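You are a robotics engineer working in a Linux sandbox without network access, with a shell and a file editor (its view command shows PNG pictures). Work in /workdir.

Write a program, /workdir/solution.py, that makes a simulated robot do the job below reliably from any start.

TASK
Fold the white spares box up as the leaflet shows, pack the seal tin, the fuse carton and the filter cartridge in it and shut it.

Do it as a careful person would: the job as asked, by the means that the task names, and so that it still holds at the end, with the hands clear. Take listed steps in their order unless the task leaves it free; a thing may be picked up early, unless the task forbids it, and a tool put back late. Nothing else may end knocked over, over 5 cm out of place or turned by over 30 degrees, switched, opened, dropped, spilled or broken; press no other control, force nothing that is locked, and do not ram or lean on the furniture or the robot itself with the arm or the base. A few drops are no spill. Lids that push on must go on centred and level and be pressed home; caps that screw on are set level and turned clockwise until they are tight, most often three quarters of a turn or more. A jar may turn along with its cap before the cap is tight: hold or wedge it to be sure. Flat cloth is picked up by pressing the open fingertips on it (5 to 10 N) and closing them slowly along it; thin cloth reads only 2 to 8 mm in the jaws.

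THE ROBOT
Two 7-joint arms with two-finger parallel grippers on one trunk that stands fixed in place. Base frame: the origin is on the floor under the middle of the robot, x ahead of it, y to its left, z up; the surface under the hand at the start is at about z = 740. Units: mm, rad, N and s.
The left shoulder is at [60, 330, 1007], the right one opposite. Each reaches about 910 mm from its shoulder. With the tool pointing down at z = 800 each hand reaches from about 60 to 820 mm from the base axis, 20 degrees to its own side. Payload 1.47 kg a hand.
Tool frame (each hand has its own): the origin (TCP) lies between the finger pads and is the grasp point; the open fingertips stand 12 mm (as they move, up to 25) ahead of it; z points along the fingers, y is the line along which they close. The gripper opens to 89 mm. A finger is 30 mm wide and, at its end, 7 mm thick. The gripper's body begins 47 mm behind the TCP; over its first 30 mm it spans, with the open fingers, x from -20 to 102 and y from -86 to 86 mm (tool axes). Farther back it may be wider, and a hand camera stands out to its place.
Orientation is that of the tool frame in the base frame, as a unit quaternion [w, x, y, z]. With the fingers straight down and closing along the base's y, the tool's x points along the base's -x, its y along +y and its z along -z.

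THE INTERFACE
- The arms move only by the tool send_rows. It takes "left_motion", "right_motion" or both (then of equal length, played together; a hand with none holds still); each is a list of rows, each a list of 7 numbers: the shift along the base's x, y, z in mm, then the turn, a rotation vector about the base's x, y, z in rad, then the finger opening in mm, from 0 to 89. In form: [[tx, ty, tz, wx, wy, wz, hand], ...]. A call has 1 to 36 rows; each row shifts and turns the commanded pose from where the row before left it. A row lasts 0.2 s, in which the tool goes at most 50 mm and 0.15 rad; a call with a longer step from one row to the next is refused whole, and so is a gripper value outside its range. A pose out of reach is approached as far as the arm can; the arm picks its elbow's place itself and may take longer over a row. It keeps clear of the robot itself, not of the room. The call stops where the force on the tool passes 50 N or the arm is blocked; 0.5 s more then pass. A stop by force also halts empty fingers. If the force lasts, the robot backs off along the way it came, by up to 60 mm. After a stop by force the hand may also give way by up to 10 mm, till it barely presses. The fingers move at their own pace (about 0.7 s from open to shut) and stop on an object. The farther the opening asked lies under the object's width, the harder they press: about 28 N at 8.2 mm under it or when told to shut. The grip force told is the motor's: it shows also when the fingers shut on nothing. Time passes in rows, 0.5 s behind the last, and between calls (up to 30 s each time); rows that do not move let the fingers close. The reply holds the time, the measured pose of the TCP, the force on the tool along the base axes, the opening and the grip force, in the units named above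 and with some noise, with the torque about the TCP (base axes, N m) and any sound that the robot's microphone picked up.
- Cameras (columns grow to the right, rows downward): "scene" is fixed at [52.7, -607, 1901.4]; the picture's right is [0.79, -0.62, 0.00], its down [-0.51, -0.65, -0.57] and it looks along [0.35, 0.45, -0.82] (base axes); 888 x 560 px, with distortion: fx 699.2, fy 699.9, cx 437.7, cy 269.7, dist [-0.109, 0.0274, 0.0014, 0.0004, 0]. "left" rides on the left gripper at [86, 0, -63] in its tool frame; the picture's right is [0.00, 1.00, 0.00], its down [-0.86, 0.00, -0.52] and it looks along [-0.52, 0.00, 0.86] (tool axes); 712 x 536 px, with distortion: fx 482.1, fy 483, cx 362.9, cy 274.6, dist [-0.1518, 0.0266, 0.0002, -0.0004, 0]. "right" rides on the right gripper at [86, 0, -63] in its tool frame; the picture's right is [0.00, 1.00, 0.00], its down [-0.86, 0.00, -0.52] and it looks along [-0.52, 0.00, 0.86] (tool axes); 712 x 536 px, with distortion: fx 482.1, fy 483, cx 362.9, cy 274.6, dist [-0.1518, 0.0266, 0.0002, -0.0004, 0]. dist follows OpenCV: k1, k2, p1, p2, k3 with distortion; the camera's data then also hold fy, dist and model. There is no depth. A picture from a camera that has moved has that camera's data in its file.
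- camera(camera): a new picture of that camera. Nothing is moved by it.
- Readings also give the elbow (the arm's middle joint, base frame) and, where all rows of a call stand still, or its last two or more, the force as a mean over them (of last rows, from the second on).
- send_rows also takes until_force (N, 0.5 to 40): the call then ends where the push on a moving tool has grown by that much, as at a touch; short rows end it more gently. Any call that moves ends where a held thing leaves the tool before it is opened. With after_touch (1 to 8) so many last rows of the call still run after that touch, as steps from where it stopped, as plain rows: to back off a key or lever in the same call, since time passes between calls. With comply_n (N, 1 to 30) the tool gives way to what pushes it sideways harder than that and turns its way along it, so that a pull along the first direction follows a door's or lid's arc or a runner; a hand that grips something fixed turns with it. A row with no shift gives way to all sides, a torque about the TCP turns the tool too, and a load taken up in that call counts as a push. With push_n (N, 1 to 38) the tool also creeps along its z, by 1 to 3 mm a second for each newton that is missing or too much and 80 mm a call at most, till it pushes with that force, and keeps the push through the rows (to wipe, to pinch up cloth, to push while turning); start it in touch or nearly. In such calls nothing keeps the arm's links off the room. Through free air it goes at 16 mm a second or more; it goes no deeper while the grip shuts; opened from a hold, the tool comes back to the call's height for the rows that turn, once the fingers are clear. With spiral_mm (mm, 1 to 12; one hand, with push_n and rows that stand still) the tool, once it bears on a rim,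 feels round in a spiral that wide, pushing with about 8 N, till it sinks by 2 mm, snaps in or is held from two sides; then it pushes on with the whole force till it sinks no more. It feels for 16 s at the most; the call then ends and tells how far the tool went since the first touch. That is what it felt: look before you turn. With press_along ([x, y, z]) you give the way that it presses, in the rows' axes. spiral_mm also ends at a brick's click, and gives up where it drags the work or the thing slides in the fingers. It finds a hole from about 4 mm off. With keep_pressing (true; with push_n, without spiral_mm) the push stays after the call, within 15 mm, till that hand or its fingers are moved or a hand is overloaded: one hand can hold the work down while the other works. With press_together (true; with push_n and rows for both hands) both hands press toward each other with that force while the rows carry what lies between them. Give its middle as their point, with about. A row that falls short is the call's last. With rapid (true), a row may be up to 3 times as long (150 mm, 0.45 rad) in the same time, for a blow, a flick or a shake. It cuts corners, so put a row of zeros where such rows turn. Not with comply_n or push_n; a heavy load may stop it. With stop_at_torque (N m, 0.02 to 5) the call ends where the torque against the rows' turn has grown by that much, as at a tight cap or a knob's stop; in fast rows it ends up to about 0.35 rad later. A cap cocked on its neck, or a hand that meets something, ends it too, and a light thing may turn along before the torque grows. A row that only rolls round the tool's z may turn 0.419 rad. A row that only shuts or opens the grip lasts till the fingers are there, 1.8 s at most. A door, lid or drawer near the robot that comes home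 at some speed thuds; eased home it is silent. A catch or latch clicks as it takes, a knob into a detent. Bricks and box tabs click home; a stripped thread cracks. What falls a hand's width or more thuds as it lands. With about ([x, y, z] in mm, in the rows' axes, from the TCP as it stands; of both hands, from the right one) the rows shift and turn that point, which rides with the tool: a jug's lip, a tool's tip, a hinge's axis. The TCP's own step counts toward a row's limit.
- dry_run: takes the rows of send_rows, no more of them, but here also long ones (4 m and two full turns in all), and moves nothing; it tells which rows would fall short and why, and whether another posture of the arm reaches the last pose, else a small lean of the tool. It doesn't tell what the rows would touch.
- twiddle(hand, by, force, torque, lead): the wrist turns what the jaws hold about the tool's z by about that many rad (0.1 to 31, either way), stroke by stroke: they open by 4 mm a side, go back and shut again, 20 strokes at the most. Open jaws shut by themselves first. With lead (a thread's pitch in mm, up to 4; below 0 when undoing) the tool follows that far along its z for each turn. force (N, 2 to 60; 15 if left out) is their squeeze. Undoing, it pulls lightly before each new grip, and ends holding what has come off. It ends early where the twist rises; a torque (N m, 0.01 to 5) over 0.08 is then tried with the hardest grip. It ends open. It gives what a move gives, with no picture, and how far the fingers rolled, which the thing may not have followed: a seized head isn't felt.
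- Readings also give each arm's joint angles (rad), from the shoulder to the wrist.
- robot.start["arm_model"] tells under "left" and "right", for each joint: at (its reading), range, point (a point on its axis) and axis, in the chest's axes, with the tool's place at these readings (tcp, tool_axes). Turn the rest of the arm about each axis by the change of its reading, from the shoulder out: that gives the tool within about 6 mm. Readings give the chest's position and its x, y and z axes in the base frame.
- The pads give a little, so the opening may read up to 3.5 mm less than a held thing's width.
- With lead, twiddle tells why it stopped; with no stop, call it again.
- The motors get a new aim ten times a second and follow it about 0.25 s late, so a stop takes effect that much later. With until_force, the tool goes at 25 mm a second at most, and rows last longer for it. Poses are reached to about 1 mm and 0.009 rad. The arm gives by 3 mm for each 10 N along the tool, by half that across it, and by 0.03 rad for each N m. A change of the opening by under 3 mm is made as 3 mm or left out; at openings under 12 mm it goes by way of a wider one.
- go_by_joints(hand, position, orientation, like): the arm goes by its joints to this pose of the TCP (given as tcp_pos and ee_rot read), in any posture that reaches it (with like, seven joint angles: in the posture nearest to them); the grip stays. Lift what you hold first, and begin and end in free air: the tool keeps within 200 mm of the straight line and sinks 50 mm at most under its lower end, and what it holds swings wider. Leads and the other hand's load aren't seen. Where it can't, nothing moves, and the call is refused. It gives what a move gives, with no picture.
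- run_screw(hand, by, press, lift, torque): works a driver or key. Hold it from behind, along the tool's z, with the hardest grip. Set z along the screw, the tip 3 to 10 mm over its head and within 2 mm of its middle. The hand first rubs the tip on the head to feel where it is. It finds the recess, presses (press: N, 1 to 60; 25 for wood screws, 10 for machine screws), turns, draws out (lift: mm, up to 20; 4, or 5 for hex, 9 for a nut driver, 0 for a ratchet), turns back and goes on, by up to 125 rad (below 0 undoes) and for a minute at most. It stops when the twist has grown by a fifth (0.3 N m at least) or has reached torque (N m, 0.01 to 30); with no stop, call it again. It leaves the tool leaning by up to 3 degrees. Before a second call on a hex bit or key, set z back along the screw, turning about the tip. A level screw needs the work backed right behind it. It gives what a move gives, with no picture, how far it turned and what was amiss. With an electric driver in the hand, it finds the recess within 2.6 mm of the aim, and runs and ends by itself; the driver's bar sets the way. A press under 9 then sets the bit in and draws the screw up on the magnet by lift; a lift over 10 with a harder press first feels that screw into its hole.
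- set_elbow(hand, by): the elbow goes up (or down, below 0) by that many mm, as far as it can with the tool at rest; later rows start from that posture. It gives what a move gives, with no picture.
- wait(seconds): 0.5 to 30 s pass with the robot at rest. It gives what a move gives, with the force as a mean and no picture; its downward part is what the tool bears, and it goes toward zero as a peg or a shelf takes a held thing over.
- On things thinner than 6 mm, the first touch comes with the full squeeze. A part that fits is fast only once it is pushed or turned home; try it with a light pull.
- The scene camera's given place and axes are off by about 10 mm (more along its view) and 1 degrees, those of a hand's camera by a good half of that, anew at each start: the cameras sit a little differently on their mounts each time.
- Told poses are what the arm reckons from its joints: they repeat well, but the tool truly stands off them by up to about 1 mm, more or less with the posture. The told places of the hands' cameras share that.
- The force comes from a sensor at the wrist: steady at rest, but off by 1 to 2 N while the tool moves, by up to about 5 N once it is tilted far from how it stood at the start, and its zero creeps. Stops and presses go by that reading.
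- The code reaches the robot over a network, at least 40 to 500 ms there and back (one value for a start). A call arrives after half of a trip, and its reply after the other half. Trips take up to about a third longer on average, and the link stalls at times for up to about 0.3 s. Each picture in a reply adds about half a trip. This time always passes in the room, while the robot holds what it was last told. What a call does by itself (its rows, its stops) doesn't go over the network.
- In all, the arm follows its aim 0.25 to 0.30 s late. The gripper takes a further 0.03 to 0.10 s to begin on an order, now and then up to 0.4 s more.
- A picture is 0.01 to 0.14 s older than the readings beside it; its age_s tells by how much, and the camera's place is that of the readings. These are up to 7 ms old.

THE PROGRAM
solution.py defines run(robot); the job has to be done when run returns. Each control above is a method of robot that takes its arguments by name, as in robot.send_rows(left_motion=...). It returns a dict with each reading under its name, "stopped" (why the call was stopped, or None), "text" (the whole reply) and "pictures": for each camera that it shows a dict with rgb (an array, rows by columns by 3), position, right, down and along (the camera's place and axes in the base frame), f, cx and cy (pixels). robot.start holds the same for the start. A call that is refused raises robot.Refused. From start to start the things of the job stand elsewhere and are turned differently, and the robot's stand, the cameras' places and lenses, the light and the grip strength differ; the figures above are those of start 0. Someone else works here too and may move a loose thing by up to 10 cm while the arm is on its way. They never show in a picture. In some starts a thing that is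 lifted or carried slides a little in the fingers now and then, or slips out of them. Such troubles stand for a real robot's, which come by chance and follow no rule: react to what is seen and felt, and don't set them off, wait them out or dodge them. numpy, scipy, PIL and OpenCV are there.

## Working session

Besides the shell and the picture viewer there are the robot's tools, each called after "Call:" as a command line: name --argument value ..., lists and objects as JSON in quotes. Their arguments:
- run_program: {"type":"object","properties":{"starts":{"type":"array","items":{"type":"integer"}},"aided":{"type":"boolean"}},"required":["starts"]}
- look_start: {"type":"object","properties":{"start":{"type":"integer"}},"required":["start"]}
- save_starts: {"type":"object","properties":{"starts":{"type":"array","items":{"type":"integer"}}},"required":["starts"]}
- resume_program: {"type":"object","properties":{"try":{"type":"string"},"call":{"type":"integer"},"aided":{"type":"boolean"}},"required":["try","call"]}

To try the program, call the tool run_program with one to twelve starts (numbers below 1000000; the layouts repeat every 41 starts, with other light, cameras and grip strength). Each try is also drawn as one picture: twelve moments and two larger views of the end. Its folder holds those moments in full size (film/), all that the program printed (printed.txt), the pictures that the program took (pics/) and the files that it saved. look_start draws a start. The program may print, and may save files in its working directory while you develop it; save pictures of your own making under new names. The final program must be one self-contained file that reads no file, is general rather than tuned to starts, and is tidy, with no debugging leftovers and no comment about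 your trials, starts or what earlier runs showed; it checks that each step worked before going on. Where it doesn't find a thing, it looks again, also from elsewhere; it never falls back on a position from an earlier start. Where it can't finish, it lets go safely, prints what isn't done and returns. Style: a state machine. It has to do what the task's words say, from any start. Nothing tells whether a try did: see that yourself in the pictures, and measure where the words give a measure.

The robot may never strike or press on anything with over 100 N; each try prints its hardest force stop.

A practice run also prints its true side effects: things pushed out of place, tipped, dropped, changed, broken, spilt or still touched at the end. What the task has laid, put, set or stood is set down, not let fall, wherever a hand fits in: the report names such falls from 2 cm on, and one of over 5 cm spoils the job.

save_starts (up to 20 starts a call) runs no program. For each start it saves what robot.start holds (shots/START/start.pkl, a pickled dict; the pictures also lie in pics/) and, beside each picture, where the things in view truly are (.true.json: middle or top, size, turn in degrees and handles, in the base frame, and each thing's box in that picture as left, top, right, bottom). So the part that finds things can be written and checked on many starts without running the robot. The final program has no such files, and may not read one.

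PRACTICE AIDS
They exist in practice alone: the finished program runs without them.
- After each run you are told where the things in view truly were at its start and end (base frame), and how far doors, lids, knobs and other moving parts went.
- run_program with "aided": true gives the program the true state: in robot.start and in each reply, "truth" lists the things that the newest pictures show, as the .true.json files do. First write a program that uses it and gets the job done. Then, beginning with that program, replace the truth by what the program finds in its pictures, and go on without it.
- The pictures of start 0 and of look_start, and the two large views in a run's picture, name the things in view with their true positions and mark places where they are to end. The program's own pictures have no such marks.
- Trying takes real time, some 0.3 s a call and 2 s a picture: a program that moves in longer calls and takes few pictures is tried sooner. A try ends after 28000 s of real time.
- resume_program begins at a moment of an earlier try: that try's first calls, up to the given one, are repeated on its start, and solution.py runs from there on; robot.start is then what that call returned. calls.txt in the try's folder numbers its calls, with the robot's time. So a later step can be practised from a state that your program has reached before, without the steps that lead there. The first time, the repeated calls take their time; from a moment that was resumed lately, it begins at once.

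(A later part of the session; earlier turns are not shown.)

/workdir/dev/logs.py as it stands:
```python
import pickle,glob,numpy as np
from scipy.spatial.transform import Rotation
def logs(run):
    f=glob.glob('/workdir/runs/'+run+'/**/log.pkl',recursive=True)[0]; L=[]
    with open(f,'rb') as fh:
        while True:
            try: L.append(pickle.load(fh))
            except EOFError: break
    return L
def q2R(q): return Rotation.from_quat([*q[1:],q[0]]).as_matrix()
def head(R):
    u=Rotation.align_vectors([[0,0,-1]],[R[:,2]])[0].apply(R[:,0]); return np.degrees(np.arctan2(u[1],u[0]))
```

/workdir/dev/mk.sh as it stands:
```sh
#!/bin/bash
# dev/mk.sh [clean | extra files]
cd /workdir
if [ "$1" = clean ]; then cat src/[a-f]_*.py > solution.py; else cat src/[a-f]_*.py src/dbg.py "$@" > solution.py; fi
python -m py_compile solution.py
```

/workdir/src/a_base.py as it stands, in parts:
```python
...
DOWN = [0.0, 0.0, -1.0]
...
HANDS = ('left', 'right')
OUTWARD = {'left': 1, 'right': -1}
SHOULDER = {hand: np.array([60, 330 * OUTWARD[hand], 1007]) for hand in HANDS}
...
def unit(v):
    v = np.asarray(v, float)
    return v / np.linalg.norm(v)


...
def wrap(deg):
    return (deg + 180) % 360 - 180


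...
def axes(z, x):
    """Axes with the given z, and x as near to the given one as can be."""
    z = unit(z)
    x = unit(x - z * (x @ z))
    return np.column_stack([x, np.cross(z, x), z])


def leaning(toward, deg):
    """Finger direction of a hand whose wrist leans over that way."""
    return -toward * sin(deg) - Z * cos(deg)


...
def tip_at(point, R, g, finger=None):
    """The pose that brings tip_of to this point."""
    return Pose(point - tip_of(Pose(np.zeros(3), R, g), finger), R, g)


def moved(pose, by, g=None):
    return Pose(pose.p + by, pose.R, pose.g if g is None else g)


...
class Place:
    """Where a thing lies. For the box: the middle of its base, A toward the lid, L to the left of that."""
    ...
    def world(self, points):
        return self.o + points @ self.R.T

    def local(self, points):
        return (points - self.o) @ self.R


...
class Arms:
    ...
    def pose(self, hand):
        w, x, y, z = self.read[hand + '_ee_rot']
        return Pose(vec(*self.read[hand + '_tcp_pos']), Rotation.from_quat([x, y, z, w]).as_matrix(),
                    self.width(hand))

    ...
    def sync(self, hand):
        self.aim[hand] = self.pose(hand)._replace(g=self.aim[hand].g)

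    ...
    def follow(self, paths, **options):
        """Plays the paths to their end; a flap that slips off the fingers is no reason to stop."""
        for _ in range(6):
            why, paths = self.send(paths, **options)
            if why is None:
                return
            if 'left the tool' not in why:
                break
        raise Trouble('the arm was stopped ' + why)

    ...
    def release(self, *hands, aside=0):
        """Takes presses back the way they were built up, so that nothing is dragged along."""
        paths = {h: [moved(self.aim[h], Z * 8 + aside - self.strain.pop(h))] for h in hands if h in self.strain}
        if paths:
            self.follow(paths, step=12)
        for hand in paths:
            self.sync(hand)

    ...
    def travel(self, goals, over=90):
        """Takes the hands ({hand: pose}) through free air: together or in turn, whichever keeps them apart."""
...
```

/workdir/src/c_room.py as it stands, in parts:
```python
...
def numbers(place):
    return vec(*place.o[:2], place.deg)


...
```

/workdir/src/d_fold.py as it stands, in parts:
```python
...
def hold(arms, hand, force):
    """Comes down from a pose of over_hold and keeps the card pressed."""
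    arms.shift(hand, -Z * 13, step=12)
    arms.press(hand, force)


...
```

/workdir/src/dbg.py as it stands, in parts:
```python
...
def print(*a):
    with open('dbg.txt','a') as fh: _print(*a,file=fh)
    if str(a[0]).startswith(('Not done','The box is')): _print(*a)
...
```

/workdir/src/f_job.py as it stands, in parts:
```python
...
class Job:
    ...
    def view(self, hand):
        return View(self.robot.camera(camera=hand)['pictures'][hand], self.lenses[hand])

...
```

```bash
cd /workdir && python dev/log.py 107_start841 18 27 both; python dev/log.py 107_start881 103 112 both;  python dev/log.py 105_start825 20 26 both; python dev/log.py 105_start849 20 26 both; python - <<'E'
import sys; sys.path.insert(0,'/workdir/dev')
from logs import *
for run,c in (('107_start841',24),('107_start881',109),('105_start825',24),('105_start849',24)):
    for n,name,kw,r in logs(run):
        if n==c:
            print(run, r['stopped']); 
            for h in('left','right'):
                print(h, np.round(kw[h+'_motion'][0],3), len(kw[h+'_motion']), r[h+'_tcp_pos'], np.round(q2R(r[h+'_ee_rot']),2).T.tolist(), r[h+'_wrist_force'], r[h+'_moment'], r[h+'_joint angles'])
E
```

```text
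18 t42 hold.press |l 3,107,2 f=-8,3,19 w0.0 |r -3,-109,25 f=0,0,0 w0.0   | 
19 t44 hold.press |l 2,108,2 f=3,-1,7 w0.0 |r -3,-109,25 f=0,0,0 w0.0   | @384,101,2
20 t45 hold.press |l 2,108,2 f=-3,0,13 w0.0 |r -3,-109,25 f=-0,0,-0 w0.0   | 
21 t46 hold.shift |l 2,108,2 f=-1,-0,11 w0.0 |r -3,-109,12 f=0,0,0 w0.0   | 
22 t48 hold.press |l 2,108,2 f=-1,-0,10 w0.0 |r -3,-109,3 f=-3,-3,11 w0.0   | 
23 t50 hold.press |l 2,108,2 f=-1,-0,10 w0.0 |r -3,-109,3 f=1,0,9 w0.0   | 
24 t52 drag.slide |l 27,106,3 f=-0,-0,0 w0.0 |r 22,-112,3 f=0,-0,1 w0.0 STOP  | @408,100,2
25 t53 let_go.release |l 30,104,17 f=-0,-0,-0 w0.0 |r 22,-112,3 f=0,0,0 w0.0   | 
26 t55 let_go.shift |l 30,104,75 f=-0,0,-0 w0.0 |r 22,-112,3 f=0,0,0 w0.0   | 
27 t56 let_go.release |l 30,104,75 f=0,-0,-0 w0.0 |r 23,-109,18 f=0,0,-0 w0.0   | 
103 t187 hold.press |l 22,106,2 f=-3,5,14 w0.0 |r -22,-105,26 f=0,0,0 w0.0   | 
104 t188 hold.press |l 22,106,2 f=1,-3,8 w0.0 |r -22,-106,26 f=0,0,0 w0.0   | 
105 t189 hold.shift |l 22,106,2 f=0,-2,10 w0.0 |r -22,-106,13 f=0,-0,0 w0.0   | 
106 t191 hold.press |l 22,106,2 f=1,-2,10 w0.0 |r -21,-106,3 f=-6,-2,12 w0.0   | 
107 t192 hold.press |l 22,106,2 f=0,-2,10 w0.0 |r -21,-106,3 f=3,1,6 w0.0   | 
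108 t194 hold.press |l 22,106,2 f=1,-2,10 w0.0 |r -21,-106,3 f=-2,-0,13 w0.0   | 
109 t197 drag.slide |l 75,113,2 f=1,0,1 w0.0 |r 7,-98,3 f=-1,-0,2 w0.0 STOP  | RBE=1 @494,94,18
110 t198 let_go.release |l 77,108,16 f=0,-0,-0 w0.0 |r 8,-98,3 f=0,-0,1 w0.0   | 
111 t200 let_go.shift |l 77,109,75 f=0,-0,-0 w0.0 |r 7,-98,3 f=0,0,1 w0.0   | 
112 t201 let_go.release |l 77,108,75 f=0,-0,-0 w0.0 |r 9,-98,17 f=0,-0,0 w0.0   | 
20 t40 hold.press |l -8,107,3 f=-0,-1,10 w0.0 |r 7,-108,25 f=-0,0,0 w0.0   | 
21 t41 hold.shift |l -8,107,3 f=-0,-1,10 w0.0 |r 8,-108,13 f=0,-0,-0 w0.0   | 
22 t42 hold.press |l -8,107,3 f=-0,-1,10 w0.0 |r 8,-107,2 f=-3,-5,12 w0.0   | 
23 t43 hold.press |l -8,107,3 f=-0,-1,10 w0.0 |r 8,-107,2 f=1,1,7 w0.0   | 
24 t45 drag.slide |l 2,111,3 f=0,0,0 w0.0 |r 18,-104,2 f=0,-0,0 w0.0 STOP  | @467,102,-8
25 t46 let_go.release |l 5,110,17 f=-0,-0,-0 w0.0 |r 17,-104,2 f=-0,0,0 w0.0   | 
26 t48 let_go.shift |l 5,111,75 f=-0,0,-0 w0.0 |r 17,-104,2 f=0,0,0 w0.0   | 
20 t44 hold.press |l 18,106,2 f=-1,2,10 w0.0 |r -17,-107,25 f=-0,0,0 w0.0   | 
21 t45 hold.shift |l 18,106,2 f=-1,2,10 w0.0 |r -18,-107,12 f=0,0,0 w0.0   | 
22 t47 hold.press |l 18,106,2 f=-0,1,10 w0.0 |r -17,-107,2 f=-5,-1,11 w0.0   | 
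23 t48 hold.press |l 18,106,2 f=-1,1,10 w0.0 |r -17,-107,3 f=1,1,8 w0.0   | 
24 t52 drag.slide |l -3,127,3 f=0,1,1 w0.0 |r -57,-82,3 f=-0,0,1 w0.0 STOP  | @462,125,14
25 t53 let_go.release |l -1,127,17 f=-0,0,-0 w0.0 |r -57,-82,3 f=-0,0,1 w0.0   | 
26 t55 let_go.shift |l -1,126,76 f=-0,0,-0 w0.0 |r -57,-82,3 f=0,0,0 w0.0   | 
107_start841 stopped in row 8 (left hand): the force on the tool passed its limit at 50 N (the readings are from after the stop); the commanded pose is now the measured one
left [ 3.694e+00 -1.750e-01  0.000e+00  1.000e-03  1.000e-03 -1.000e-03
  0.000e+00] 24 [409.6, 206.1, 767.2] [[0.95, -0.31, -0.0], [-0.31, -0.95, 0.0], [-0.0, 0.0, -1.0]] [0.0, -0.2, 0.5] [0.0, -0.07, 0.0] [-0.229, 0.12, 0.545, 2.606, -0.141, 0.44, 0.127]
right [ 3.694e+00 -1.750e-01  0.000e+00 -0.000e+00  3.000e-03 -2.000e-03
  0.000e+00] 24 [413.8, -11.0, 767.5] [[0.73, 0.68, -0.0], [0.68, -0.73, 0.0], [-0.0, -0.0, -1.0]] [0.3, -0.1, 0.6] [-0.03, -0.01, -0.01] [0.19, 0.422, 0.538, 2.203, -0.384, 0.609, 0.26]
107_start881 stopped in row 13 (right hand): the force on the tool passed its limit at 50 N (the readings are from after the stop); the commanded pose is now the measured one
left [3.657e+00 1.554e+00 0.000e+00 6.000e-03 5.000e-03 1.000e-03 0.000e+00] 21 [486.2, 206.8, 767.0] [[0.97, -0.25, -0.0], [-0.25, -0.97, -0.01], [-0.0, 0.01, -1.0]] [0.6, 0.3, 1.1] [0.02, -0.02, 0.0] [0.564, 0.293, -0.271, 2.342, 0.147, 0.525, -0.075]
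right [3.657e+00 1.554e+00 0.000e+00 0.000e+00 4.000e-03 2.000e-03 0.000e+00] 21 [506.3, -13.1, 767.2] [[0.77, 0.64, 0.0], [0.64, -0.77, 0.01], [0.01, -0.0, -1.0]] [-1.0, -0.6, 2.3] [0.02, 0.05, 0.01] [0.339, 0.562, 0.3, 1.916, -0.255, 0.696, 0.093]
105_start825 stopped in row 5 (left hand): the force on the tool passed its limit at 50 N (the readings are from after the stop); the commanded pose is now the measured one
left [ 3.841e+00  8.190e-01  0.000e+00  2.000e-03  2.000e-03 -0.000e+00
  0.000e+00] 21 [474.1, 209.2, 767.3] [[0.94, -0.35, -0.0], [-0.35, -0.94, 0.0], [-0.0, -0.0, -1.0]] [0.2, 0.0, 0.2] [0.03, -0.02, 0.01] [-0.159, 0.278, 0.422, 2.386, -0.222, 0.513, 0.087]
right [ 3.841e+00  8.190e-01  0.000e+00 -5.000e-03  2.000e-03 -1.000e-03
  0.000e+00] 21 [459.0, -6.5, 766.4] [[0.83, 0.56, -0.0], [0.56, -0.83, -0.0], [-0.0, -0.0, -1.0]] [0.3, -0.1, 0.5] [-0.01, 0.01, -0.01] [0.262, 0.501, 0.429, 2.056, -0.335, 0.653, 0.325]
105_start849 stopped in row 13 (left hand): the force on the tool passed its limit at 50 N (the readings are from after the stop); the commanded pose is now the measured one
left [-3.552e+00  7.950e-01  0.000e+00  0.000e+00  3.000e-03 -1.000e-03
  0.000e+00] 24 [447.9, 235.2, 767.5] [[0.98, -0.2, -0.01], [-0.2, -0.98, 0.0], [-0.01, -0.0, -1.0]] [0.0, 0.7, 1.0] [-0.04, 0.05, 0.0] [-0.257, 0.197, 0.473, 2.501, -0.19, 0.476, 0.176]
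right [-3.552e+00  7.950e-01  0.000e+00 -3.000e-03  2.000e-03  2.000e-03
  0.000e+00] 24 [461.7, 19.8, 767.1] [[0.74, 0.67, -0.0], [0.67, -0.74, 0.01], [0.0, -0.0, -1.0]] [-0.3, 0.1, 0.9] [-0.05, 0.01, 0.01] [0.361, 0.538, 0.375, 1.977, -0.312, 0.682, 0.201]
```

```bash
cd /workdir && grep -n "survey\|drag" runs/107_start841/dbg.txt | head -5; cat > tmp/e.py <<'E'
def blank2(middle, g, lean, place, z):
    poses = {}
    for hand in HANDS:
        point = middle.o + Y * 108 * OUTWARD[hand]
        reach = (point - SHOULDER[hand]) * (1, 1, 0)
        R = axes(leaning(-unit(reach), lean), reach)
        poses[hand] = tip_at(place.world(middle.local(point)) + Z * z, place.R @ middle.R.T @ R, g)
    return poses
def slide2(arms, way, touch, force, step):
    first = touch(way[0], 0)
    for hand in first:
        hold(arms, hand, force)
    offset = {hand: arms.aim[hand].p - pose.p for hand, pose in first.items()}
    arms.follow({hand: [moved(touch(place, 0)[hand], offset[hand]) for place in way[1:]] for hand in first},
                step=step, swing=0.06, push_n=force, press_along=DOWN)
def true_box():
    JOB.view('left'); t=TRUTH['white spares box']; return Place(*t['centre'][:2],wrap(t['yaw']+90))
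@only
def e(self,arms,box):
    rng=np.random.default_rng(1)
    home=Place(390,100,2); far=Place(470,105,2)
    for tag,g,lean,force,step in VARIANTS:
        out=[]
        for i in range(12):
            b=true_box() if i==0 else b
            goal=(far if b.o[0]<430 else home); goal=Place(*(goal.o[:2]+rng.uniform(-8,8,2)),goal.deg+rng.uniform(-4,4))
            way=[Place(*p) for p in np.linspace(numbers(b),numbers(goal),4)]
            middle=Place(*np.mean([numbers(way[0]),numbers(way[-1])],axis=0))
            touch=partial(blank2,middle,g,lean)
            arms.travel(touch(way[0],25),over=30)
            try:
                slide2(arms,way,touch,force,step); r='ok'
                f=' '.join(','.join('%.0f'%v for v in arms.force(h)) for h in HANDS)
            except Trouble as x: r='STOP'; f=str(x)[20:50]
            for h in HANDS: arms.sync(h)
            arms.release(*HANDS)
            arms.follow({h:[moved(arms.aim[h],Z*120)] for h in HANDS})
            nb=true_box()
            print(tag,i,r,'%.0f->%.0f got %.0f,%.0f,%.0f'%(b.o[0],goal.o[0],*(numbers(nb)-numbers(goal))),f)
            b=nb
VARIANTS=[('base',0,0,10,6),('open30',30,0,10,6),('lean15',0,15,10,6),('f6',0,0,6,6)]
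E
X="tmp/x.py tmp/e.py" python dev/res.py 107_start841 13 plan
```

```text
1:survey #13 t32 err 2,-1,0.6 @385,100,2
3:   STOP #24 stopped in row 8 (left hand): the force on the tool passed its limit at 50 N (the readings ['drag', 'slide']
4:drag #24 t52  @408,100,2
5:Trouble in drag: the arm was stopped stopped in row 8 (left hand): the force on the tool passed its limit at 50 N (the readings are from after the stop); the commanded pose is now the measured one
8:drag #49 t96  @441,100,1
```

Call:
resume_program --try "107_start841" --call 13 --aided true

```text
start 841: the program ran to its end; ended at 925 s after 537 calls; force stops 1, the hardest at 50 N; side effects: none; picture: runs/110_start841/film.png
truly, at the start (base frame, mm): white spares box middle [385.0, 100.0, 741.0], turned -88.0 degrees; seal tin middle [424.0, -128.0, 750.0], turned -60.0 degrees; white spares box inside top [387.0, 100.0, 743.0], turned -88.0 degrees; fuse carton middle [331.0, -146.0, 750.0], turned -96.0 degrees; filter cartridge middle [520.0, -154.0, 750.0], turned 75.0 degrees; white spares box left back ear middle [473.0, 211.0, 741.0], turned to 0.0 degrees (shut 90.0, open 0.0); white spares box back wall middle [478.0, 104.0, 741.0], turned to -0.0 degrees (shut 90.0, open 0.0); white spares box left side middle [381.0, 207.0, 741.0], turned to -0.0 degrees (shut 90.0, open 0.0); white spares box left lid wing middle [564.0, 204.0, 741.0], turned to 0.0 degrees (shut 90.0, open 0.0); white spares box lid middle [565.0, 108.0, 741.0], turned to -0.0 degrees (shut 90.0, open 0.0); white spares box front wall middle [293.0, 96.0, 741.0], turned to -0.0 degrees (shut 90.0, open 0.0); white spares box left front ear middle [289.0, 203.0, 741.0], turned to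 -0.0 degrees (shut 90.0, open 0.0); white spares box right back ear middle [481.0, -3.0, 741.0], turned to 0.0 degrees (shut 90.0, open 0.0); white spares box right side middle [390.0, -7.0, 741.0], turned to -0.0 degrees (shut 90.0, open 0.0); worn seal middle [422.0, 338.0, 745.0], turned 90.0 degrees; white spares box wall top middle [264.0, 95.0, 741.0], turned to -0.0 degrees (shut 90.0, open 0.0)
truly, at the end (base frame, mm): white spares box middle [457.0, 101.0, 742.0], turned -90.0 degrees; seal tin middle [424.0, -128.0, 750.0], turned -60.0 degrees; white spares box inside top [458.0, 101.0, 743.0], turned -90.0 degrees; fuse carton middle [331.0, -146.0, 750.0], turned -96.0 degrees; filter cartridge middle [520.0, -154.0, 750.0], turned 75.0 degrees; white spares box left side middle [457.0, 209.0, 741.0], turned to -0.0 degrees (shut 90.0, open 0.0); white spares box right side middle [456.0, -6.0, 741.0], turned to -0.0 degrees (shut 90.0, open 0.0); white spares box left back ear middle [549.0, 208.0, 742.0], turned to 1.0 degrees (shut 90.0, open 0.0); white spares box right back ear middle [548.0, -6.0, 742.0], turned to 1.0 degrees (shut 90.0, open 0.0); white spares box right front ear middle [364.0, -5.0, 742.0], turned to 0.9 degrees (shut 90.0, open 0.0); white spares box left front ear middle [365.0, 209.0, 742.0], turned to 0.8 degrees (shut 90.0, open 0.0); worn seal middle [512.0, 338.0, 745.0], turned 90.0 degrees; white spares box back wall middle [549.0, 101.0, 742.0], turned to 0.0 degrees (shut 90.0, open 0.0); worn seal middle [422.0, 338.0, 745.0], turned 90.0 degrees; white spares box front wall middle [365.0, 102.0, 742.0], turned to 0.0 degrees (shut 90.0, open 0.0); white spares box right lid wing middle [639.0, 5.0, 742.0], turned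 to 0.0 degrees (shut 90.0, open 0.0)
truly, parts that move: white spares box left back ear turns from 90 (shut) to 0 (open) degrees: 0 at the start, 0 to 1.3 on the way, 1 at the end; white spares box back wall turns from 90 (shut) to 0 (open) degrees: -0 at the start, -0 to -0 on the way, 0 at the end; white spares box left side turns from 90 (shut) to 0 (open) degrees: -0 at the start, -0.1 to -0 on the way, -0 at the end; white spares box left lid wing turns from 90 (shut) to 0 (open) degrees: 0 at the start, 0 to 0.1 on the way, 0.1 at the end; white spares box lid turns from 90 (shut) to 0 (open) degrees: -0 at the start, -0 to -0 on the way, -0 at the end; white spares box front wall turns from 90 (shut) to 0 (open) degrees: -0 at the start, -0 to 0.2 on the way, 0 at the end; white spares box left front ear turns from 90 (shut) to 0 (open) degrees: -0 at the start, -0 to 1 on the way, 0.8 at the end; white spares box right back ear turns from 90 (shut) to 0 (open) degrees: 0 at the start, 0 to 1.4 on the way, 1 at the end
```

```bash
cd /workdir && grep -v "STOP #" runs/110_start841/dbg.txt
```

```text
base 0 STOP 385->470 got -81,-11,3 stopped in row 3 (right hand):
base 1 ok 389->477 got -12,1,-0 -4,-0,10 -4,0,10
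base 2 ok 465->395 got 13,1,-0 4,1,12 6,1,10
base 3 ok 408->462 got -8,-1,-0 -4,-0,10 -5,-1,11
base 4 ok 454->387 got 16,0,-0 4,2,10 4,-1,10
base 5 ok 403->469 got -11,1,-0 -4,0,11 -4,1,10
base 6 ok 458->385 got 15,1,-1 3,1,8 4,-0,10
base 7 ok 400->466 got -8,-1,-1 -4,-0,9 -4,-1,10
base 8 ok 458->397 got 14,0,1 4,1,9 4,-1,10
base 9 ok 411->466 got -8,0,-1 -4,0,9 -4,1,11
base 10 ok 458->390 got 15,1,1 4,1,9 4,0,9
base 11 ok 405->474 got -9,-2,-1 -5,-0,11 -3,-0,10
open30 0 ok 465->383 got 14,-0,2 3,0,10 5,1,10
open30 1 ok 397->463 got -11,-0,-1 -4,0,11 -4,-1,9
open30 2 ok 452->391 got 10,2,0 4,0,9 4,1,10
open30 3 ok 401->470 got -13,-0,-1 -4,1,9 -4,-1,10
open30 4 ok 457->384 got 15,-2,2 4,-1,9 4,2,10
open30 5 ok 399->475 got -13,2,-0 -5,2,11 -4,-1,10
open30 6 ok 462->385 got 12,-0,0 4,0,9 4,1,10
open30 7 ok 397->476 got -13,-3,0 -4,1,8 -3,-2,10
open30 8 ok 463->386 got 12,2,-0 4,0,9 4,2,9
open30 9 ok 398->474 got -12,-2,-0 -4,1,8 -2,-1,9
open30 10 ok 462->385 got 12,1,-0 4,1,10 5,1,9
open30 11 ok 397->477 got -12,3,-1 -4,1,8 -3,-0,8
lean15 0 ok 465->396 got 13,0,-1 3,3,13 4,-2,10
lean15 1 ok 409->462 got -8,-2,-1 -5,0,10 -3,-0,8
lean15 2 ok 454->395 got 11,-0,-0 4,4,12 5,-1,9
lean15 3 ok 406->466 got -10,1,1 -4,1,9 -3,1,8
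lean15 4 ok 456->395 got 16,3,-2 0,5,15 5,1,10
lean15 5 ok 411->465 got -7,-1,0 -4,-0,9 -4,-0,9
lean15 6 ok 458->393 got 15,1,-0 4,2,10 4,-0,10
lean15 7 ok 408->462 got -7,-2,-0 -4,0,8 -3,-1,9
lean15 8 ok 455->384 got 17,-0,-0 4,2,10 4,-1,9
lean15 9 ok 401->474 got -11,-1,1 -3,-0,8 -4,-1,10
lean15 10 ok 463->396 got 12,-1,-1 4,2,11 3,-1,10
lean15 11 ok 408->467 got -7,-1,0 -6,-0,10 -3,-1,9
f6 0 ok 460->398 got 16,2,1 2,2,5 3,-0,6
f6 1 ok 414->463 got -8,-0,-2 -3,-0,6 -1,-0,6
f6 2 ok 455->393 got 18,2,1 2,1,6 3,-1,6
f6 3 ok 411->469 got -13,-3,-1 -3,-0,6 -2,-1,6
f6 4 ok 456->391 got 20,1,-2 2,1,5 3,-1,6
f6 5 ok 411->468 got -12,1,1 -4,1,6 -2,-0,6
f6 6 ok 456->384 got 19,2,1 1,2,5 3,-0,6
f6 7 ok 403->467 got -16,-1,-2 -3,1,6 -2,-1,6
f6 8 ok 451->398 got 15,-0,-1 2,1,5 2,-1,5
f6 9 ok 413->474 got -11,0,-1 -3,0,6 -2,-1,6
f6 10 ok 463->393 got 20,1,2 2,1,6 2,0,5
f6 11 ok 413->470 got -13,1,1 -3,0,5 -2,-0,7
```

```bash
cd /workdir && python - <<'E'
import sys; sys.path.insert(0,'/workdir/dev')
from logs import *
for run,c in (('107_start841',24),('107_start881',109),('105_start825',24),('105_start849',24),('101_start821',24),('101_start826',25),('102_start841',46)):
    print(run)
    for n,name,kw,r in logs(run):
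        if c-1<=n<=c:
            print(' ',n,'t%.1f'%r['time_s'],(r['stopped'] or '')[:32], *[ '%s %s e%s'%(h[0],np.round(r[h+'_joint angles'],2).tolist(),np.round(r[h+'_elbow']).astype(int).tolist()) for h in('left','right')])
print()
for n,name,kw,r in logs('110_start841'):
    if n<45 and 'left_elbow' in r and ('slide2' in r['stack'][-1:] or r['stack'][-1]=='press'): print(' ',n,r['stack'][-1],'t%.1f'%r['time_s'],(r['stopped'] or '')[:32], *[ '%s %s e%s'%(h[0],np.round(r[h+'_joint angles'],2).tolist(),np.round(r[h+'_elbow']).astype(int).tolist()) for h in('left','right')])
E
```

```text
107_start841
  23 t49.6  l [-0.23, 0.04, 0.58, 2.7, -0.06, 0.4, 0.1] e[122, 315, 1298] r [0.2, 0.38, 0.56, 2.28, -0.38, 0.57, 0.29] e[202, -273, 1263]
  24 t52.0 stopped in row 8 (left hand): th l [-0.23, 0.12, 0.55, 2.61, -0.14, 0.44, 0.13] e[144, 322, 1292] r [0.19, 0.42, 0.54, 2.2, -0.38, 0.61, 0.26] e[213, -273, 1256]
107_start881
  108 t193.6  l [0.68, 0.2, -0.29, 2.48, 0.14, 0.45, 0.16] e[153, 274, 1284] r [0.28, 0.49, 0.34, 2.05, -0.27, 0.64, -0.04] e[229, -262, 1242]
  109 t196.8 stopped in row 13 (right hand):  l [0.56, 0.29, -0.27, 2.34, 0.15, 0.52, -0.08] e[180, 271, 1273] r [0.34, 0.56, 0.3, 1.92, -0.26, 0.7, 0.09] e[242, -249, 1228]
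105_start825
  23 t43.3  l [-0.16, 0.25, 0.43, 2.43, -0.22, 0.49, 0.1] e[181, 327, 1279] r [0.26, 0.47, 0.44, 2.11, -0.33, 0.62, 0.33] e[225, -264, 1246]
  24 t44.9 stopped in row 5 (left hand): th l [-0.16, 0.28, 0.42, 2.39, -0.22, 0.51, 0.09] e[188, 329, 1276] r [0.26, 0.5, 0.43, 2.06, -0.34, 0.65, 0.32] e[231, -262, 1241]
105_start849
  23 t48.3  l [-0.2, 0.27, 0.44, 2.4, -0.24, 0.5, 0.35] e[185, 333, 1277] r [0.3, 0.62, 0.39, 1.85, -0.33, 0.73, 0.02] e[254, -250, 1218]
  24 t51.8 stopped in row 13 (left hand): t l [-0.26, 0.2, 0.47, 2.5, -0.19, 0.48, 0.18] e[166, 333, 1285] r [0.36, 0.54, 0.38, 1.98, -0.31, 0.68, 0.2] e[233, -244, 1234]
101_start821
  23 t46.9  l [-0.19, 0.22, 0.34, 2.46, -0.17, 0.48, -0.04] e[173, 335, 1282] r [0.38, 0.55, 0.42, 1.98, -0.37, 0.65, 0.44] e[232, -238, 1232]
  24 t52.2 stopped in row 24 (left hand): t l [-0.13, 0.17, 0.34, 2.53, -0.12, 0.46, 0.23] e[159, 325, 1288] r [0.27, 0.57, 0.46, 1.95, -0.38, 0.69, 0.12] e[245, -254, 1227]
101_start826
  24 t47.0  l [-0.12, 0.5, 0.3, 2.02, -0.25, 0.65, 0.03] e[246, 336, 1239] r [0.38, 0.66, 0.28, 1.77, -0.3, 0.65, 0.31] e[259, -234, 1207]
  25 t53.8 stopped in row 32 (left hand): t l [-0.06, 0.24, 0.33, 2.42, -0.16, 0.5, 0.32] e[179, 320, 1280] r [0.3, 0.51, 0.36, 2.04, -0.31, 0.55, 0.1] e[233, -258, 1239]
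102_start841
  45 t87.1  l [0.51, 0.06, -0.16, 2.67, 0.02, 0.4, 0.04] e[124, 304, 1297] r [0.35, 0.36, 0.39, 2.26, -0.26, 0.55, 0.19] e[193, -259, 1264]
  46 t91.5 stopped in row 18 (left hand): t l [0.49, 0.1, -0.16, 2.61, 0.03, 0.44, -0.04] e[136, 299, 1293] r [0.37, 0.38, 0.38, 2.22, -0.26, 0.58, 0.24] e[197, -256, 1261]

  4 press t39.2  l [-0.23, 0.04, 0.58, 2.7, -0.06, 0.41, 0.13] e[122, 315, 1298] r [0.29, 0.3, 0.48, 2.28, -0.25, 0.61, 0.2] e[178, -269, 1273]
  5 press t40.8  l [-0.23, 0.04, 0.58, 2.7, -0.05, 0.4, 0.12] e[121, 315, 1298] r [0.29, 0.3, 0.48, 2.28, -0.25, 0.61, 0.2] e[178, -269, 1273]
  7 press t43.8  l [-0.23, 0.04, 0.58, 2.7, -0.06, 0.4, 0.12] e[121, 315, 1298] r [0.31, 0.36, 0.45, 2.28, -0.3, 0.56, 0.24] e[193, -263, 1265]
  8 press t45.3  l [-0.23, 0.04, 0.58, 2.7, -0.05, 0.4, 0.12] e[121, 315, 1298] r [0.31, 0.35, 0.45, 2.29, -0.3, 0.55, 0.24] e[191, -264, 1266]
  9 press t46.8  l [-0.23, 0.04, 0.58, 2.7, -0.05, 0.4, 0.12] e[121, 315, 1298] r [0.31, 0.35, 0.45, 2.28, -0.3, 0.56, 0.24] e[192, -263, 1265]
  10 slide2 t48.1 stopped in row 3 (right hand): t l [-0.23, 0.04, 0.58, 2.7, -0.05, 0.4, 0.11] e[122, 315, 1298] r [0.31, 0.36, 0.45, 2.27, -0.3, 0.56, 0.24] e[193, -263, 1265]
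  16 press t56.7  l [-0.22, 0.06, 0.56, 2.68, -0.09, 0.41, 0.11] e[127, 317, 1297] r [0.3, 0.3, 0.48, 2.27, -0.24, 0.61, 0.23] e[179, -269, 1273]
  17 press t58.3  l [-0.22, 0.06, 0.56, 2.68, -0.09, 0.4, 0.11] e[126, 316, 1297] r [0.3, 0.3, 0.48, 2.27, -0.24, 0.61, 0.23] e[179, -269, 1273]
  19 press t61.5  l [-0.22, 0.06, 0.56, 2.68, -0.09, 0.4, 0.12] e[126, 316, 1297] r [0.32, 0.36, 0.45, 2.27, -0.3, 0.56, 0.27] e[193, -262, 1264]
  20 press t63.0  l [-0.22, 0.06, 0.56, 2.68, -0.09, 0.4, 0.12] e[126, 316, 1297] r [0.32, 0.35, 0.44, 2.28, -0.3, 0.55, 0.27] e[192, -263, 1265]
  21 press t64.5  l [-0.22, 0.06, 0.56, 2.68, -0.09, 0.4, 0.12] e[126, 316, 1297] r [0.32, 0.36, 0.44, 2.28, -0.3, 0.55, 0.27] e[192, -262, 1265]
  22 slide2 t68.4  l [-0.2, 0.29, 0.45, 2.37, -0.26, 0.53, 0.15] e[191, 332, 1274] r [0.28, 0.52, 0.4, 2.0, -0.3, 0.67, 0.15] e[236, -258, 1236]
  28 press t77.1  l [-0.18, 0.26, 0.45, 2.42, -0.24, 0.5, 0.13] e[183, 330, 1278] r [0.29, 0.45, 0.41, 2.04, -0.27, 0.7, 0.17] e[219, -262, 1249]
  29 press t78.6  l [-0.18, 0.26, 0.45, 2.42, -0.24, 0.49, 0.13] e[182, 330, 1278] r [0.29, 0.45, 0.41, 2.04, -0.27, 0.7, 0.17] e[219, -262, 1249]
  31 press t81.7  l [-0.18, 0.26, 0.45, 2.42, -0.24, 0.49, 0.13] e[183, 330, 1278] r [0.3, 0.5, 0.39, 2.04, -0.3, 0.66, 0.19] e[229, -256, 1240]
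  32 press t83.1  l [-0.18, 0.26, 0.45, 2.42, -0.24, 0.49, 0.13] e[182, 330, 1278] r [0.3, 0.5, 0.39, 2.05, -0.3, 0.64, 0.19] e[228, -257, 1241]
  33 press t84.7  l [-0.18, 0.26, 0.45, 2.42, -0.24, 0.49, 0.13] e[182, 330, 1278] r [0.3, 0.5, 0.39, 2.04, -0.3, 0.65, 0.19] e[229, -256, 1241]
  34 slide2 t88.6  l [-0.19, 0.08, 0.52, 2.66, -0.09, 0.41, 0.11] e[133, 317, 1295] r [0.33, 0.37, 0.42, 2.25, -0.3, 0.56, 0.26] e[196, -261, 1263]
  40 press t97.3  l [-0.19, 0.12, 0.5, 2.61, -0.13, 0.43, 0.13] e[143, 320, 1293] r [0.3, 0.33, 0.45, 2.22, -0.24, 0.64, 0.21] e[188, -267, 1268]
  41 press t98.8  l [-0.18, 0.11, 0.5, 2.62, -0.14, 0.42, 0.13] e[142, 320, 1293] r [0.3, 0.33, 0.45, 2.22, -0.24, 0.64, 0.21] e[188, -267, 1268]
  43 press t101.8  l [-0.18, 0.11, 0.5, 2.62, -0.14, 0.42, 0.13] e[142, 320, 1293] r [0.32, 0.39, 0.42, 2.22, -0.29, 0.58, 0.24] e[202, -260, 1259]
  44 press t103.4  l [-0.18, 0.11, 0.5, 2.62, -0.13, 0.42, 0.13] e[142, 320, 1293] r [0.32, 0.39, 0.42, 2.23, -0.29, 0.57, 0.24] e[200, -261, 1260]
```

```bash
cd /workdir && sed -i "s/raise Trouble('the arm was stopped ' + why)/raise Trouble('the arm ' + why)/" src/a_base.py src/f_job.py && grep -n "the arm ' + why" src/*.py && grep -h "STOP" runs/0[6-9]*/dbg.txt runs/10*/dbg.txt | sed 's/.*STOP #[0-9]* //' | cut -c1-12 | sort | uniq -c; dev/mk.sh && echo built
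```

```text
src/a_base.py:233:        raise Trouble('the arm ' + why)
src/f_job.py:237:            raise Trouble('the arm ' + why)
     31 stopped in r
built
```

Call:
run_program --starts '[944,945,946,947,948,949,951,952,953,954,955,957]' --aided true

```text
start 944: the program ran to its end; ended at 655 s after 320 calls; force stops 0; side effects: none; picture: runs/111_start944/film.png
truly, at the start (base frame, mm): white spares box middle [456.0, 159.0, 741.0], turned -104.0 degrees; seal tin middle [355.0, -111.0, 750.0], turned -165.0 degrees; white spares box inside top [457.0, 158.0, 743.0], turned -104.0 degrees; fuse carton middle [629.0, -131.0, 750.0], turned 78.0 degrees; filter cartridge middle [553.0, -98.0, 750.0], turned -35.0 degrees; white spares box right back ear middle [518.0, 32.0, 741.0], turned to 0.0 degrees (shut 90.0, open 0.0); white spares box right side middle [429.0, 55.0, 741.0], turned to -0.0 degrees (shut 90.0, open 0.0); white spares box right front ear middle [340.0, 77.0, 741.0], turned to -0.0 degrees (shut 90.0, open 0.0); white spares box front wall middle [366.0, 181.0, 741.0], turned to -0.0 degrees (shut 90.0, open 0.0); white spares box wall top middle [338.0, 188.0, 741.0], turned to -0.0 degrees (shut 90.0, open 0.0); white spares box inner wall middle [310.0, 195.0, 741.0], turned to -0.0 degrees (shut 90.0, open 0.0); white spares box right lid wing middle [609.0, 21.0, 741.0], turned to 0.0 degrees (shut 90.0, open 0.0); white spares box left front ear middle [392.0, 285.0, 741.0], turned to -0.0 degrees (shut 90.0, open 0.0); white spares box back wall middle [545.0, 136.0, 741.0], turned to -0.0 degrees (shut 90.0, open 0.0); white spares box left side middle [482.0, 262.0, 741.0], turned to -0.0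 degrees (shut 90.0, open 0.0); white spares box left back ear middle [571.0, 240.0, 741.0], turned to 0.0 degrees (shut 90.0, open 0.0)
truly, at the end (base frame, mm): white spares box middle [470.0, 20.0, 741.0], turned 1.0 degrees; knurled piston nut middle [542.0, 563.0, 872.0], turned -90.0 degrees; follower plate middle [542.0, 563.0, 858.0], turned 90.0 degrees; new seal middle [542.0, 563.0, 847.0], turned 90.0 degrees; guide ring middle [542.0, 563.0, 834.0], turned 90.0 degrees; grease tub middle [282.0, -470.0, 764.0], turned -90.0 degrees; new seal middle [542.0, 563.0, 820.0], turned 90.0 degrees; worn seal middle [472.0, 438.0, 745.0], turned 90.0 degrees; care caddy middle [462.0, -595.0, 750.0], turned -90.0 degrees; oil bottle middle [282.0, -618.0, 785.0], turned -90.0 degrees; worn seal middle [562.0, 438.0, 745.0], turned 90.0 degrees
truly, parts that move: white spares box right back ear turns from 90 (shut) to 0 (open) degrees: 0 at the start, -24 to 164.2 on the way, 89.5 at the end; white spares box right side turns from 90 (shut) to 0 (open) degrees: -0 at the start, -0.1 to 145.9 on the way, 90.1 at the end; white spares box right front ear turns from 90 (shut) to 0 (open) degrees: -0 at the start, -24 to 154.9 on the way, 89.6 at the end; white spares box front wall turns from 90 (shut) to 0 (open) degrees: -0 at the start, -0.1 to 90.5 on the way, 89.4 at the end; white spares box wall top turns from 90 (shut) to 0 (open) degrees: -0 at the start, -0 to 97.7 on the way, 90.4 at the end; white spares box inner wall turns from 90 (shut) to 0 (open) degrees: -0 at the start, -0 to 109.9 on the way, 89 at the end; white spares box right lid wing turns from 90 (shut) to 0 (open) degrees: 0 at the start, 0 to 172 on the way, 98.4 at the end; white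 spares box left front ear turns from 90 (shut) to 0 (open) degrees: -0 at the start, -23.3 to 154.5 on the way, 89.6 at the end
The box is folded, packed and shut.

start 945: the program ran to its end; ended at 639 s after 339 calls; force stops 0; side effects: none; picture: runs/111_start945/film.png
truly, at the start (base frame, mm): white spares box middle [550.0, 147.0, 741.0], turned -99.0 degrees; seal tin middle [473.0, -130.0, 750.0], turned -126.0 degrees; white spares box inside top [551.0, 147.0, 743.0], turned -99.0 degrees; fuse carton middle [432.0, -51.0, 750.0], turned -22.0 degrees; filter cartridge middle [560.0, -172.0, 750.0], turned -38.0 degrees; white spares box wall top middle [430.0, 165.0, 741.0], turned to -0.0 degrees (shut 90.0, open 0.0); white spares box inner wall middle [402.0, 170.0, 741.0], turned to -0.0 degrees (shut 90.0, open 0.0); white spares box front wall middle [459.0, 161.0, 741.0], turned to -0.0 degrees (shut 90.0, open 0.0); white spares box left front ear middle [475.0, 267.0, 741.0], turned to -0.0 degrees (shut 90.0, open 0.0); white spares box right front ear middle [442.0, 55.0, 741.0], turned to -0.0 degrees (shut 90.0, open 0.0); white spares box left side middle [566.0, 253.0, 741.0], turned to -0.0 degrees (shut 90.0, open 0.0); white spares box right side middle [534.0, 41.0, 741.0], turned to -0.0 degrees (shut 90.0, open 0.0); worn seal middle [422.0, 388.0, 745.0], turned 90.0 degrees; white spares box back wall middle [641.0, 133.0, 741.0], turned to -0.0 degrees (shut 90.0, open 0.0); worn seal middle [512.0, 388.0, 745.0], turned 90.0 degrees; white spares box left back ear middle [657.0, 239.0, 741.0], turned to 0.0 degrees (shut 90.0, open 0.0)
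truly, at the end (base frame, mm): white spares box middle [468.0, 20.0, 741.0], turned 0.0 degrees; knurled piston nut middle [492.0, 513.0, 872.0], turned -90.0 degrees; follower plate middle [492.0, 513.0, 858.0], turned 90.0 degrees; new seal middle [492.0, 513.0, 847.0], turned 90.0 degrees; guide ring middle [492.0, 513.0, 834.0], turned 90.0 degrees; new seal middle [492.0, 513.0, 820.0], turned 90.0 degrees; worn seal middle [422.0, 388.0, 745.0], turned 90.0 degrees; grease tub middle [232.0, -520.0, 764.0], turned -90.0 degrees; worn seal middle [512.0, 388.0, 745.0], turned 90.0 degrees; care caddy middle [412.0, -645.0, 750.0], turned -90.0 degrees; oil bottle middle [232.0, -668.0, 785.0], turned -90.0 degrees; scrap tray middle [492.0, 653.0, 754.0], turned -90.0 degrees
truly, parts that move: white spares box wall top turns from 90 (shut) to 0 (open) degrees: -0 at the start, -0 to 97.9 on the way, 87.3 at the end; white spares box inner wall turns from 90 (shut) to 0 (open) degrees: -0 at the start, -0 to 109.9 on the way, 92.1 at the end; white spares box front wall turns from 90 (shut) to 0 (open) degrees: -0 at the start, -0.1 to 90.5 on the way, 89.5 at the end; white spares box left front ear turns from 90 (shut) to 0 (open) degrees: -0 at the start, -26.8 to 153.1 on the way, 89.6 at the end; white spares box right front ear turns from 90 (shut) to 0 (open) degrees: -0 at the start, -23.4 to 156.6 on the way, 89.6 at the end; white spares box left side turns from 90 (shut) to 0 (open) degrees: -0 at the start, -0 to 146.8 on the way, 89.3 at the end; white spares box right side turns from 90 (shut) to 0 (open) degrees: -0 at the start, -0.1 to 145.7 on the way, 89.6 at the end; white spares box back wall turns from 90 (shut) to 0 (open) degrees: -0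 at the start, -0.5 to 90.5 on the way, 87.5 at the end
The box is folded, packed and shut.

start 946: the program ran to its end; ended at 835 s after 438 calls; force stops 0; side effects: none; picture: runs/111_start946/film.png
truly, at the start (base frame, mm): white spares box middle [635.0, 233.0, 741.0], turned 113.0 degrees; seal tin middle [485.0, -15.0, 750.0], turned -65.0 degrees; white spares box inside top [633.0, 233.0, 743.0], turned 113.0 degrees; fuse carton middle [530.0, -113.0, 750.0], turned -30.0 degrees; filter cartridge middle [660.0, -119.0, 750.0], turned -80.0 degrees; white spares box right back ear middle [509.0, 297.0, 741.0], turned to 0.0 degrees (shut 90.0, open 0.0); white spares box right lid wing middle [430.0, 251.0, 741.0], turned to 0.0 degrees (shut 90.0, open 0.0); white spares box back wall middle [550.0, 198.0, 741.0], turned to -0.0 degrees (shut 90.0, open 0.0); white spares box lid middle [470.0, 164.0, 741.0], turned to -0.0 degrees (shut 90.0, open 0.0); white spares box right side middle [593.0, 332.0, 741.0], turned to -0.0 degrees (shut 90.0, open 0.0); white spares box lid flap middle [394.0, 132.0, 741.0], turned to 0.0 degrees (shut 90.0, open 0.0); white spares box left lid wing middle [504.0, 74.0, 741.0], turned to 0.0 degrees (shut 90.0, open 0.0); white spares box left back ear middle [592.0, 99.0, 741.0], turned to 0.0 degrees (shut 90.0, open 0.0); worn seal middle [522.0, 438.0, 745.0], turned 90.0 degrees; white spares box left side middle [676.0, 135.0, 741.0], turned to -0.0 degrees (shut 90.0, open 0.0); worn seal middle [612.0, 438.0, 745.0], turned 90.0 degrees
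truly, at the end (base frame, mm): white spares box middle [506.0, 21.0, 741.0], turned 1.0 degrees; grease tub middle [332.0, -470.0, 764.0], turned -90.0 degrees; knurled piston nut middle [592.0, 563.0, 872.0], turned -90.0 degrees; follower plate middle [592.0, 563.0, 858.0], turned 90.0 degrees; new seal middle [592.0, 563.0, 847.0], turned 90.0 degrees; guide ring middle [592.0, 563.0, 834.0], turned 90.0 degrees; new seal middle [592.0, 563.0, 820.0], turned 90.0 degrees; oil bottle middle [332.0, -618.0, 785.0], turned -90.0 degrees; worn seal middle [522.0, 438.0, 745.0], turned 90.0 degrees; care caddy middle [512.0, -595.0, 750.0], turned -90.0 degrees; worn seal middle [612.0, 438.0, 745.0], turned 90.0 degrees
truly, parts that move: white spares box right back ear turns from 90 (shut) to 0 (open) degrees: 0 at the start, -26.7 to 163.6 on the way, 89.4 at the end; white spares box right lid wing turns from 90 (shut) to 0 (open) degrees: 0 at the start, 0 to 172 on the way, 99.1 at the end; white spares box back wall turns from 90 (shut) to 0 (open) degrees: -0 at the start, -0.3 to 90.5 on the way, 87.6 at the end; white spares box lid turns from 90 (shut) to 0 (open) degrees: -0 at the start, -0.2 to 92.5 on the way, 92.5 at the end; white spares box right side turns from 90 (shut) to 0 (open) degrees: -0 at the start, -0.1 to 146.8 on the way, 89.5 at the end; white spares box lid flap turns from 90 (shut) to 0 (open) degrees: 0 at the start, 0 to 101.5 on the way, 87.1 at the end; white spares box left lid wing turns from 90 (shut) to 0 (open) degrees: 0 at the start, 0 to 172 on the way, 97.7 at the end; white spares box left back ear turns from 90 (shut) to 0 (open) degrees: 0 at the start, -23.9 to 162.8 on the way, 89.4 at the end
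The box is folded, packed and shut.

start 947: the program ran to its end; ended at 645 s after 338 calls; force stops 0; side effects: none; picture: runs/111_start947/film.png
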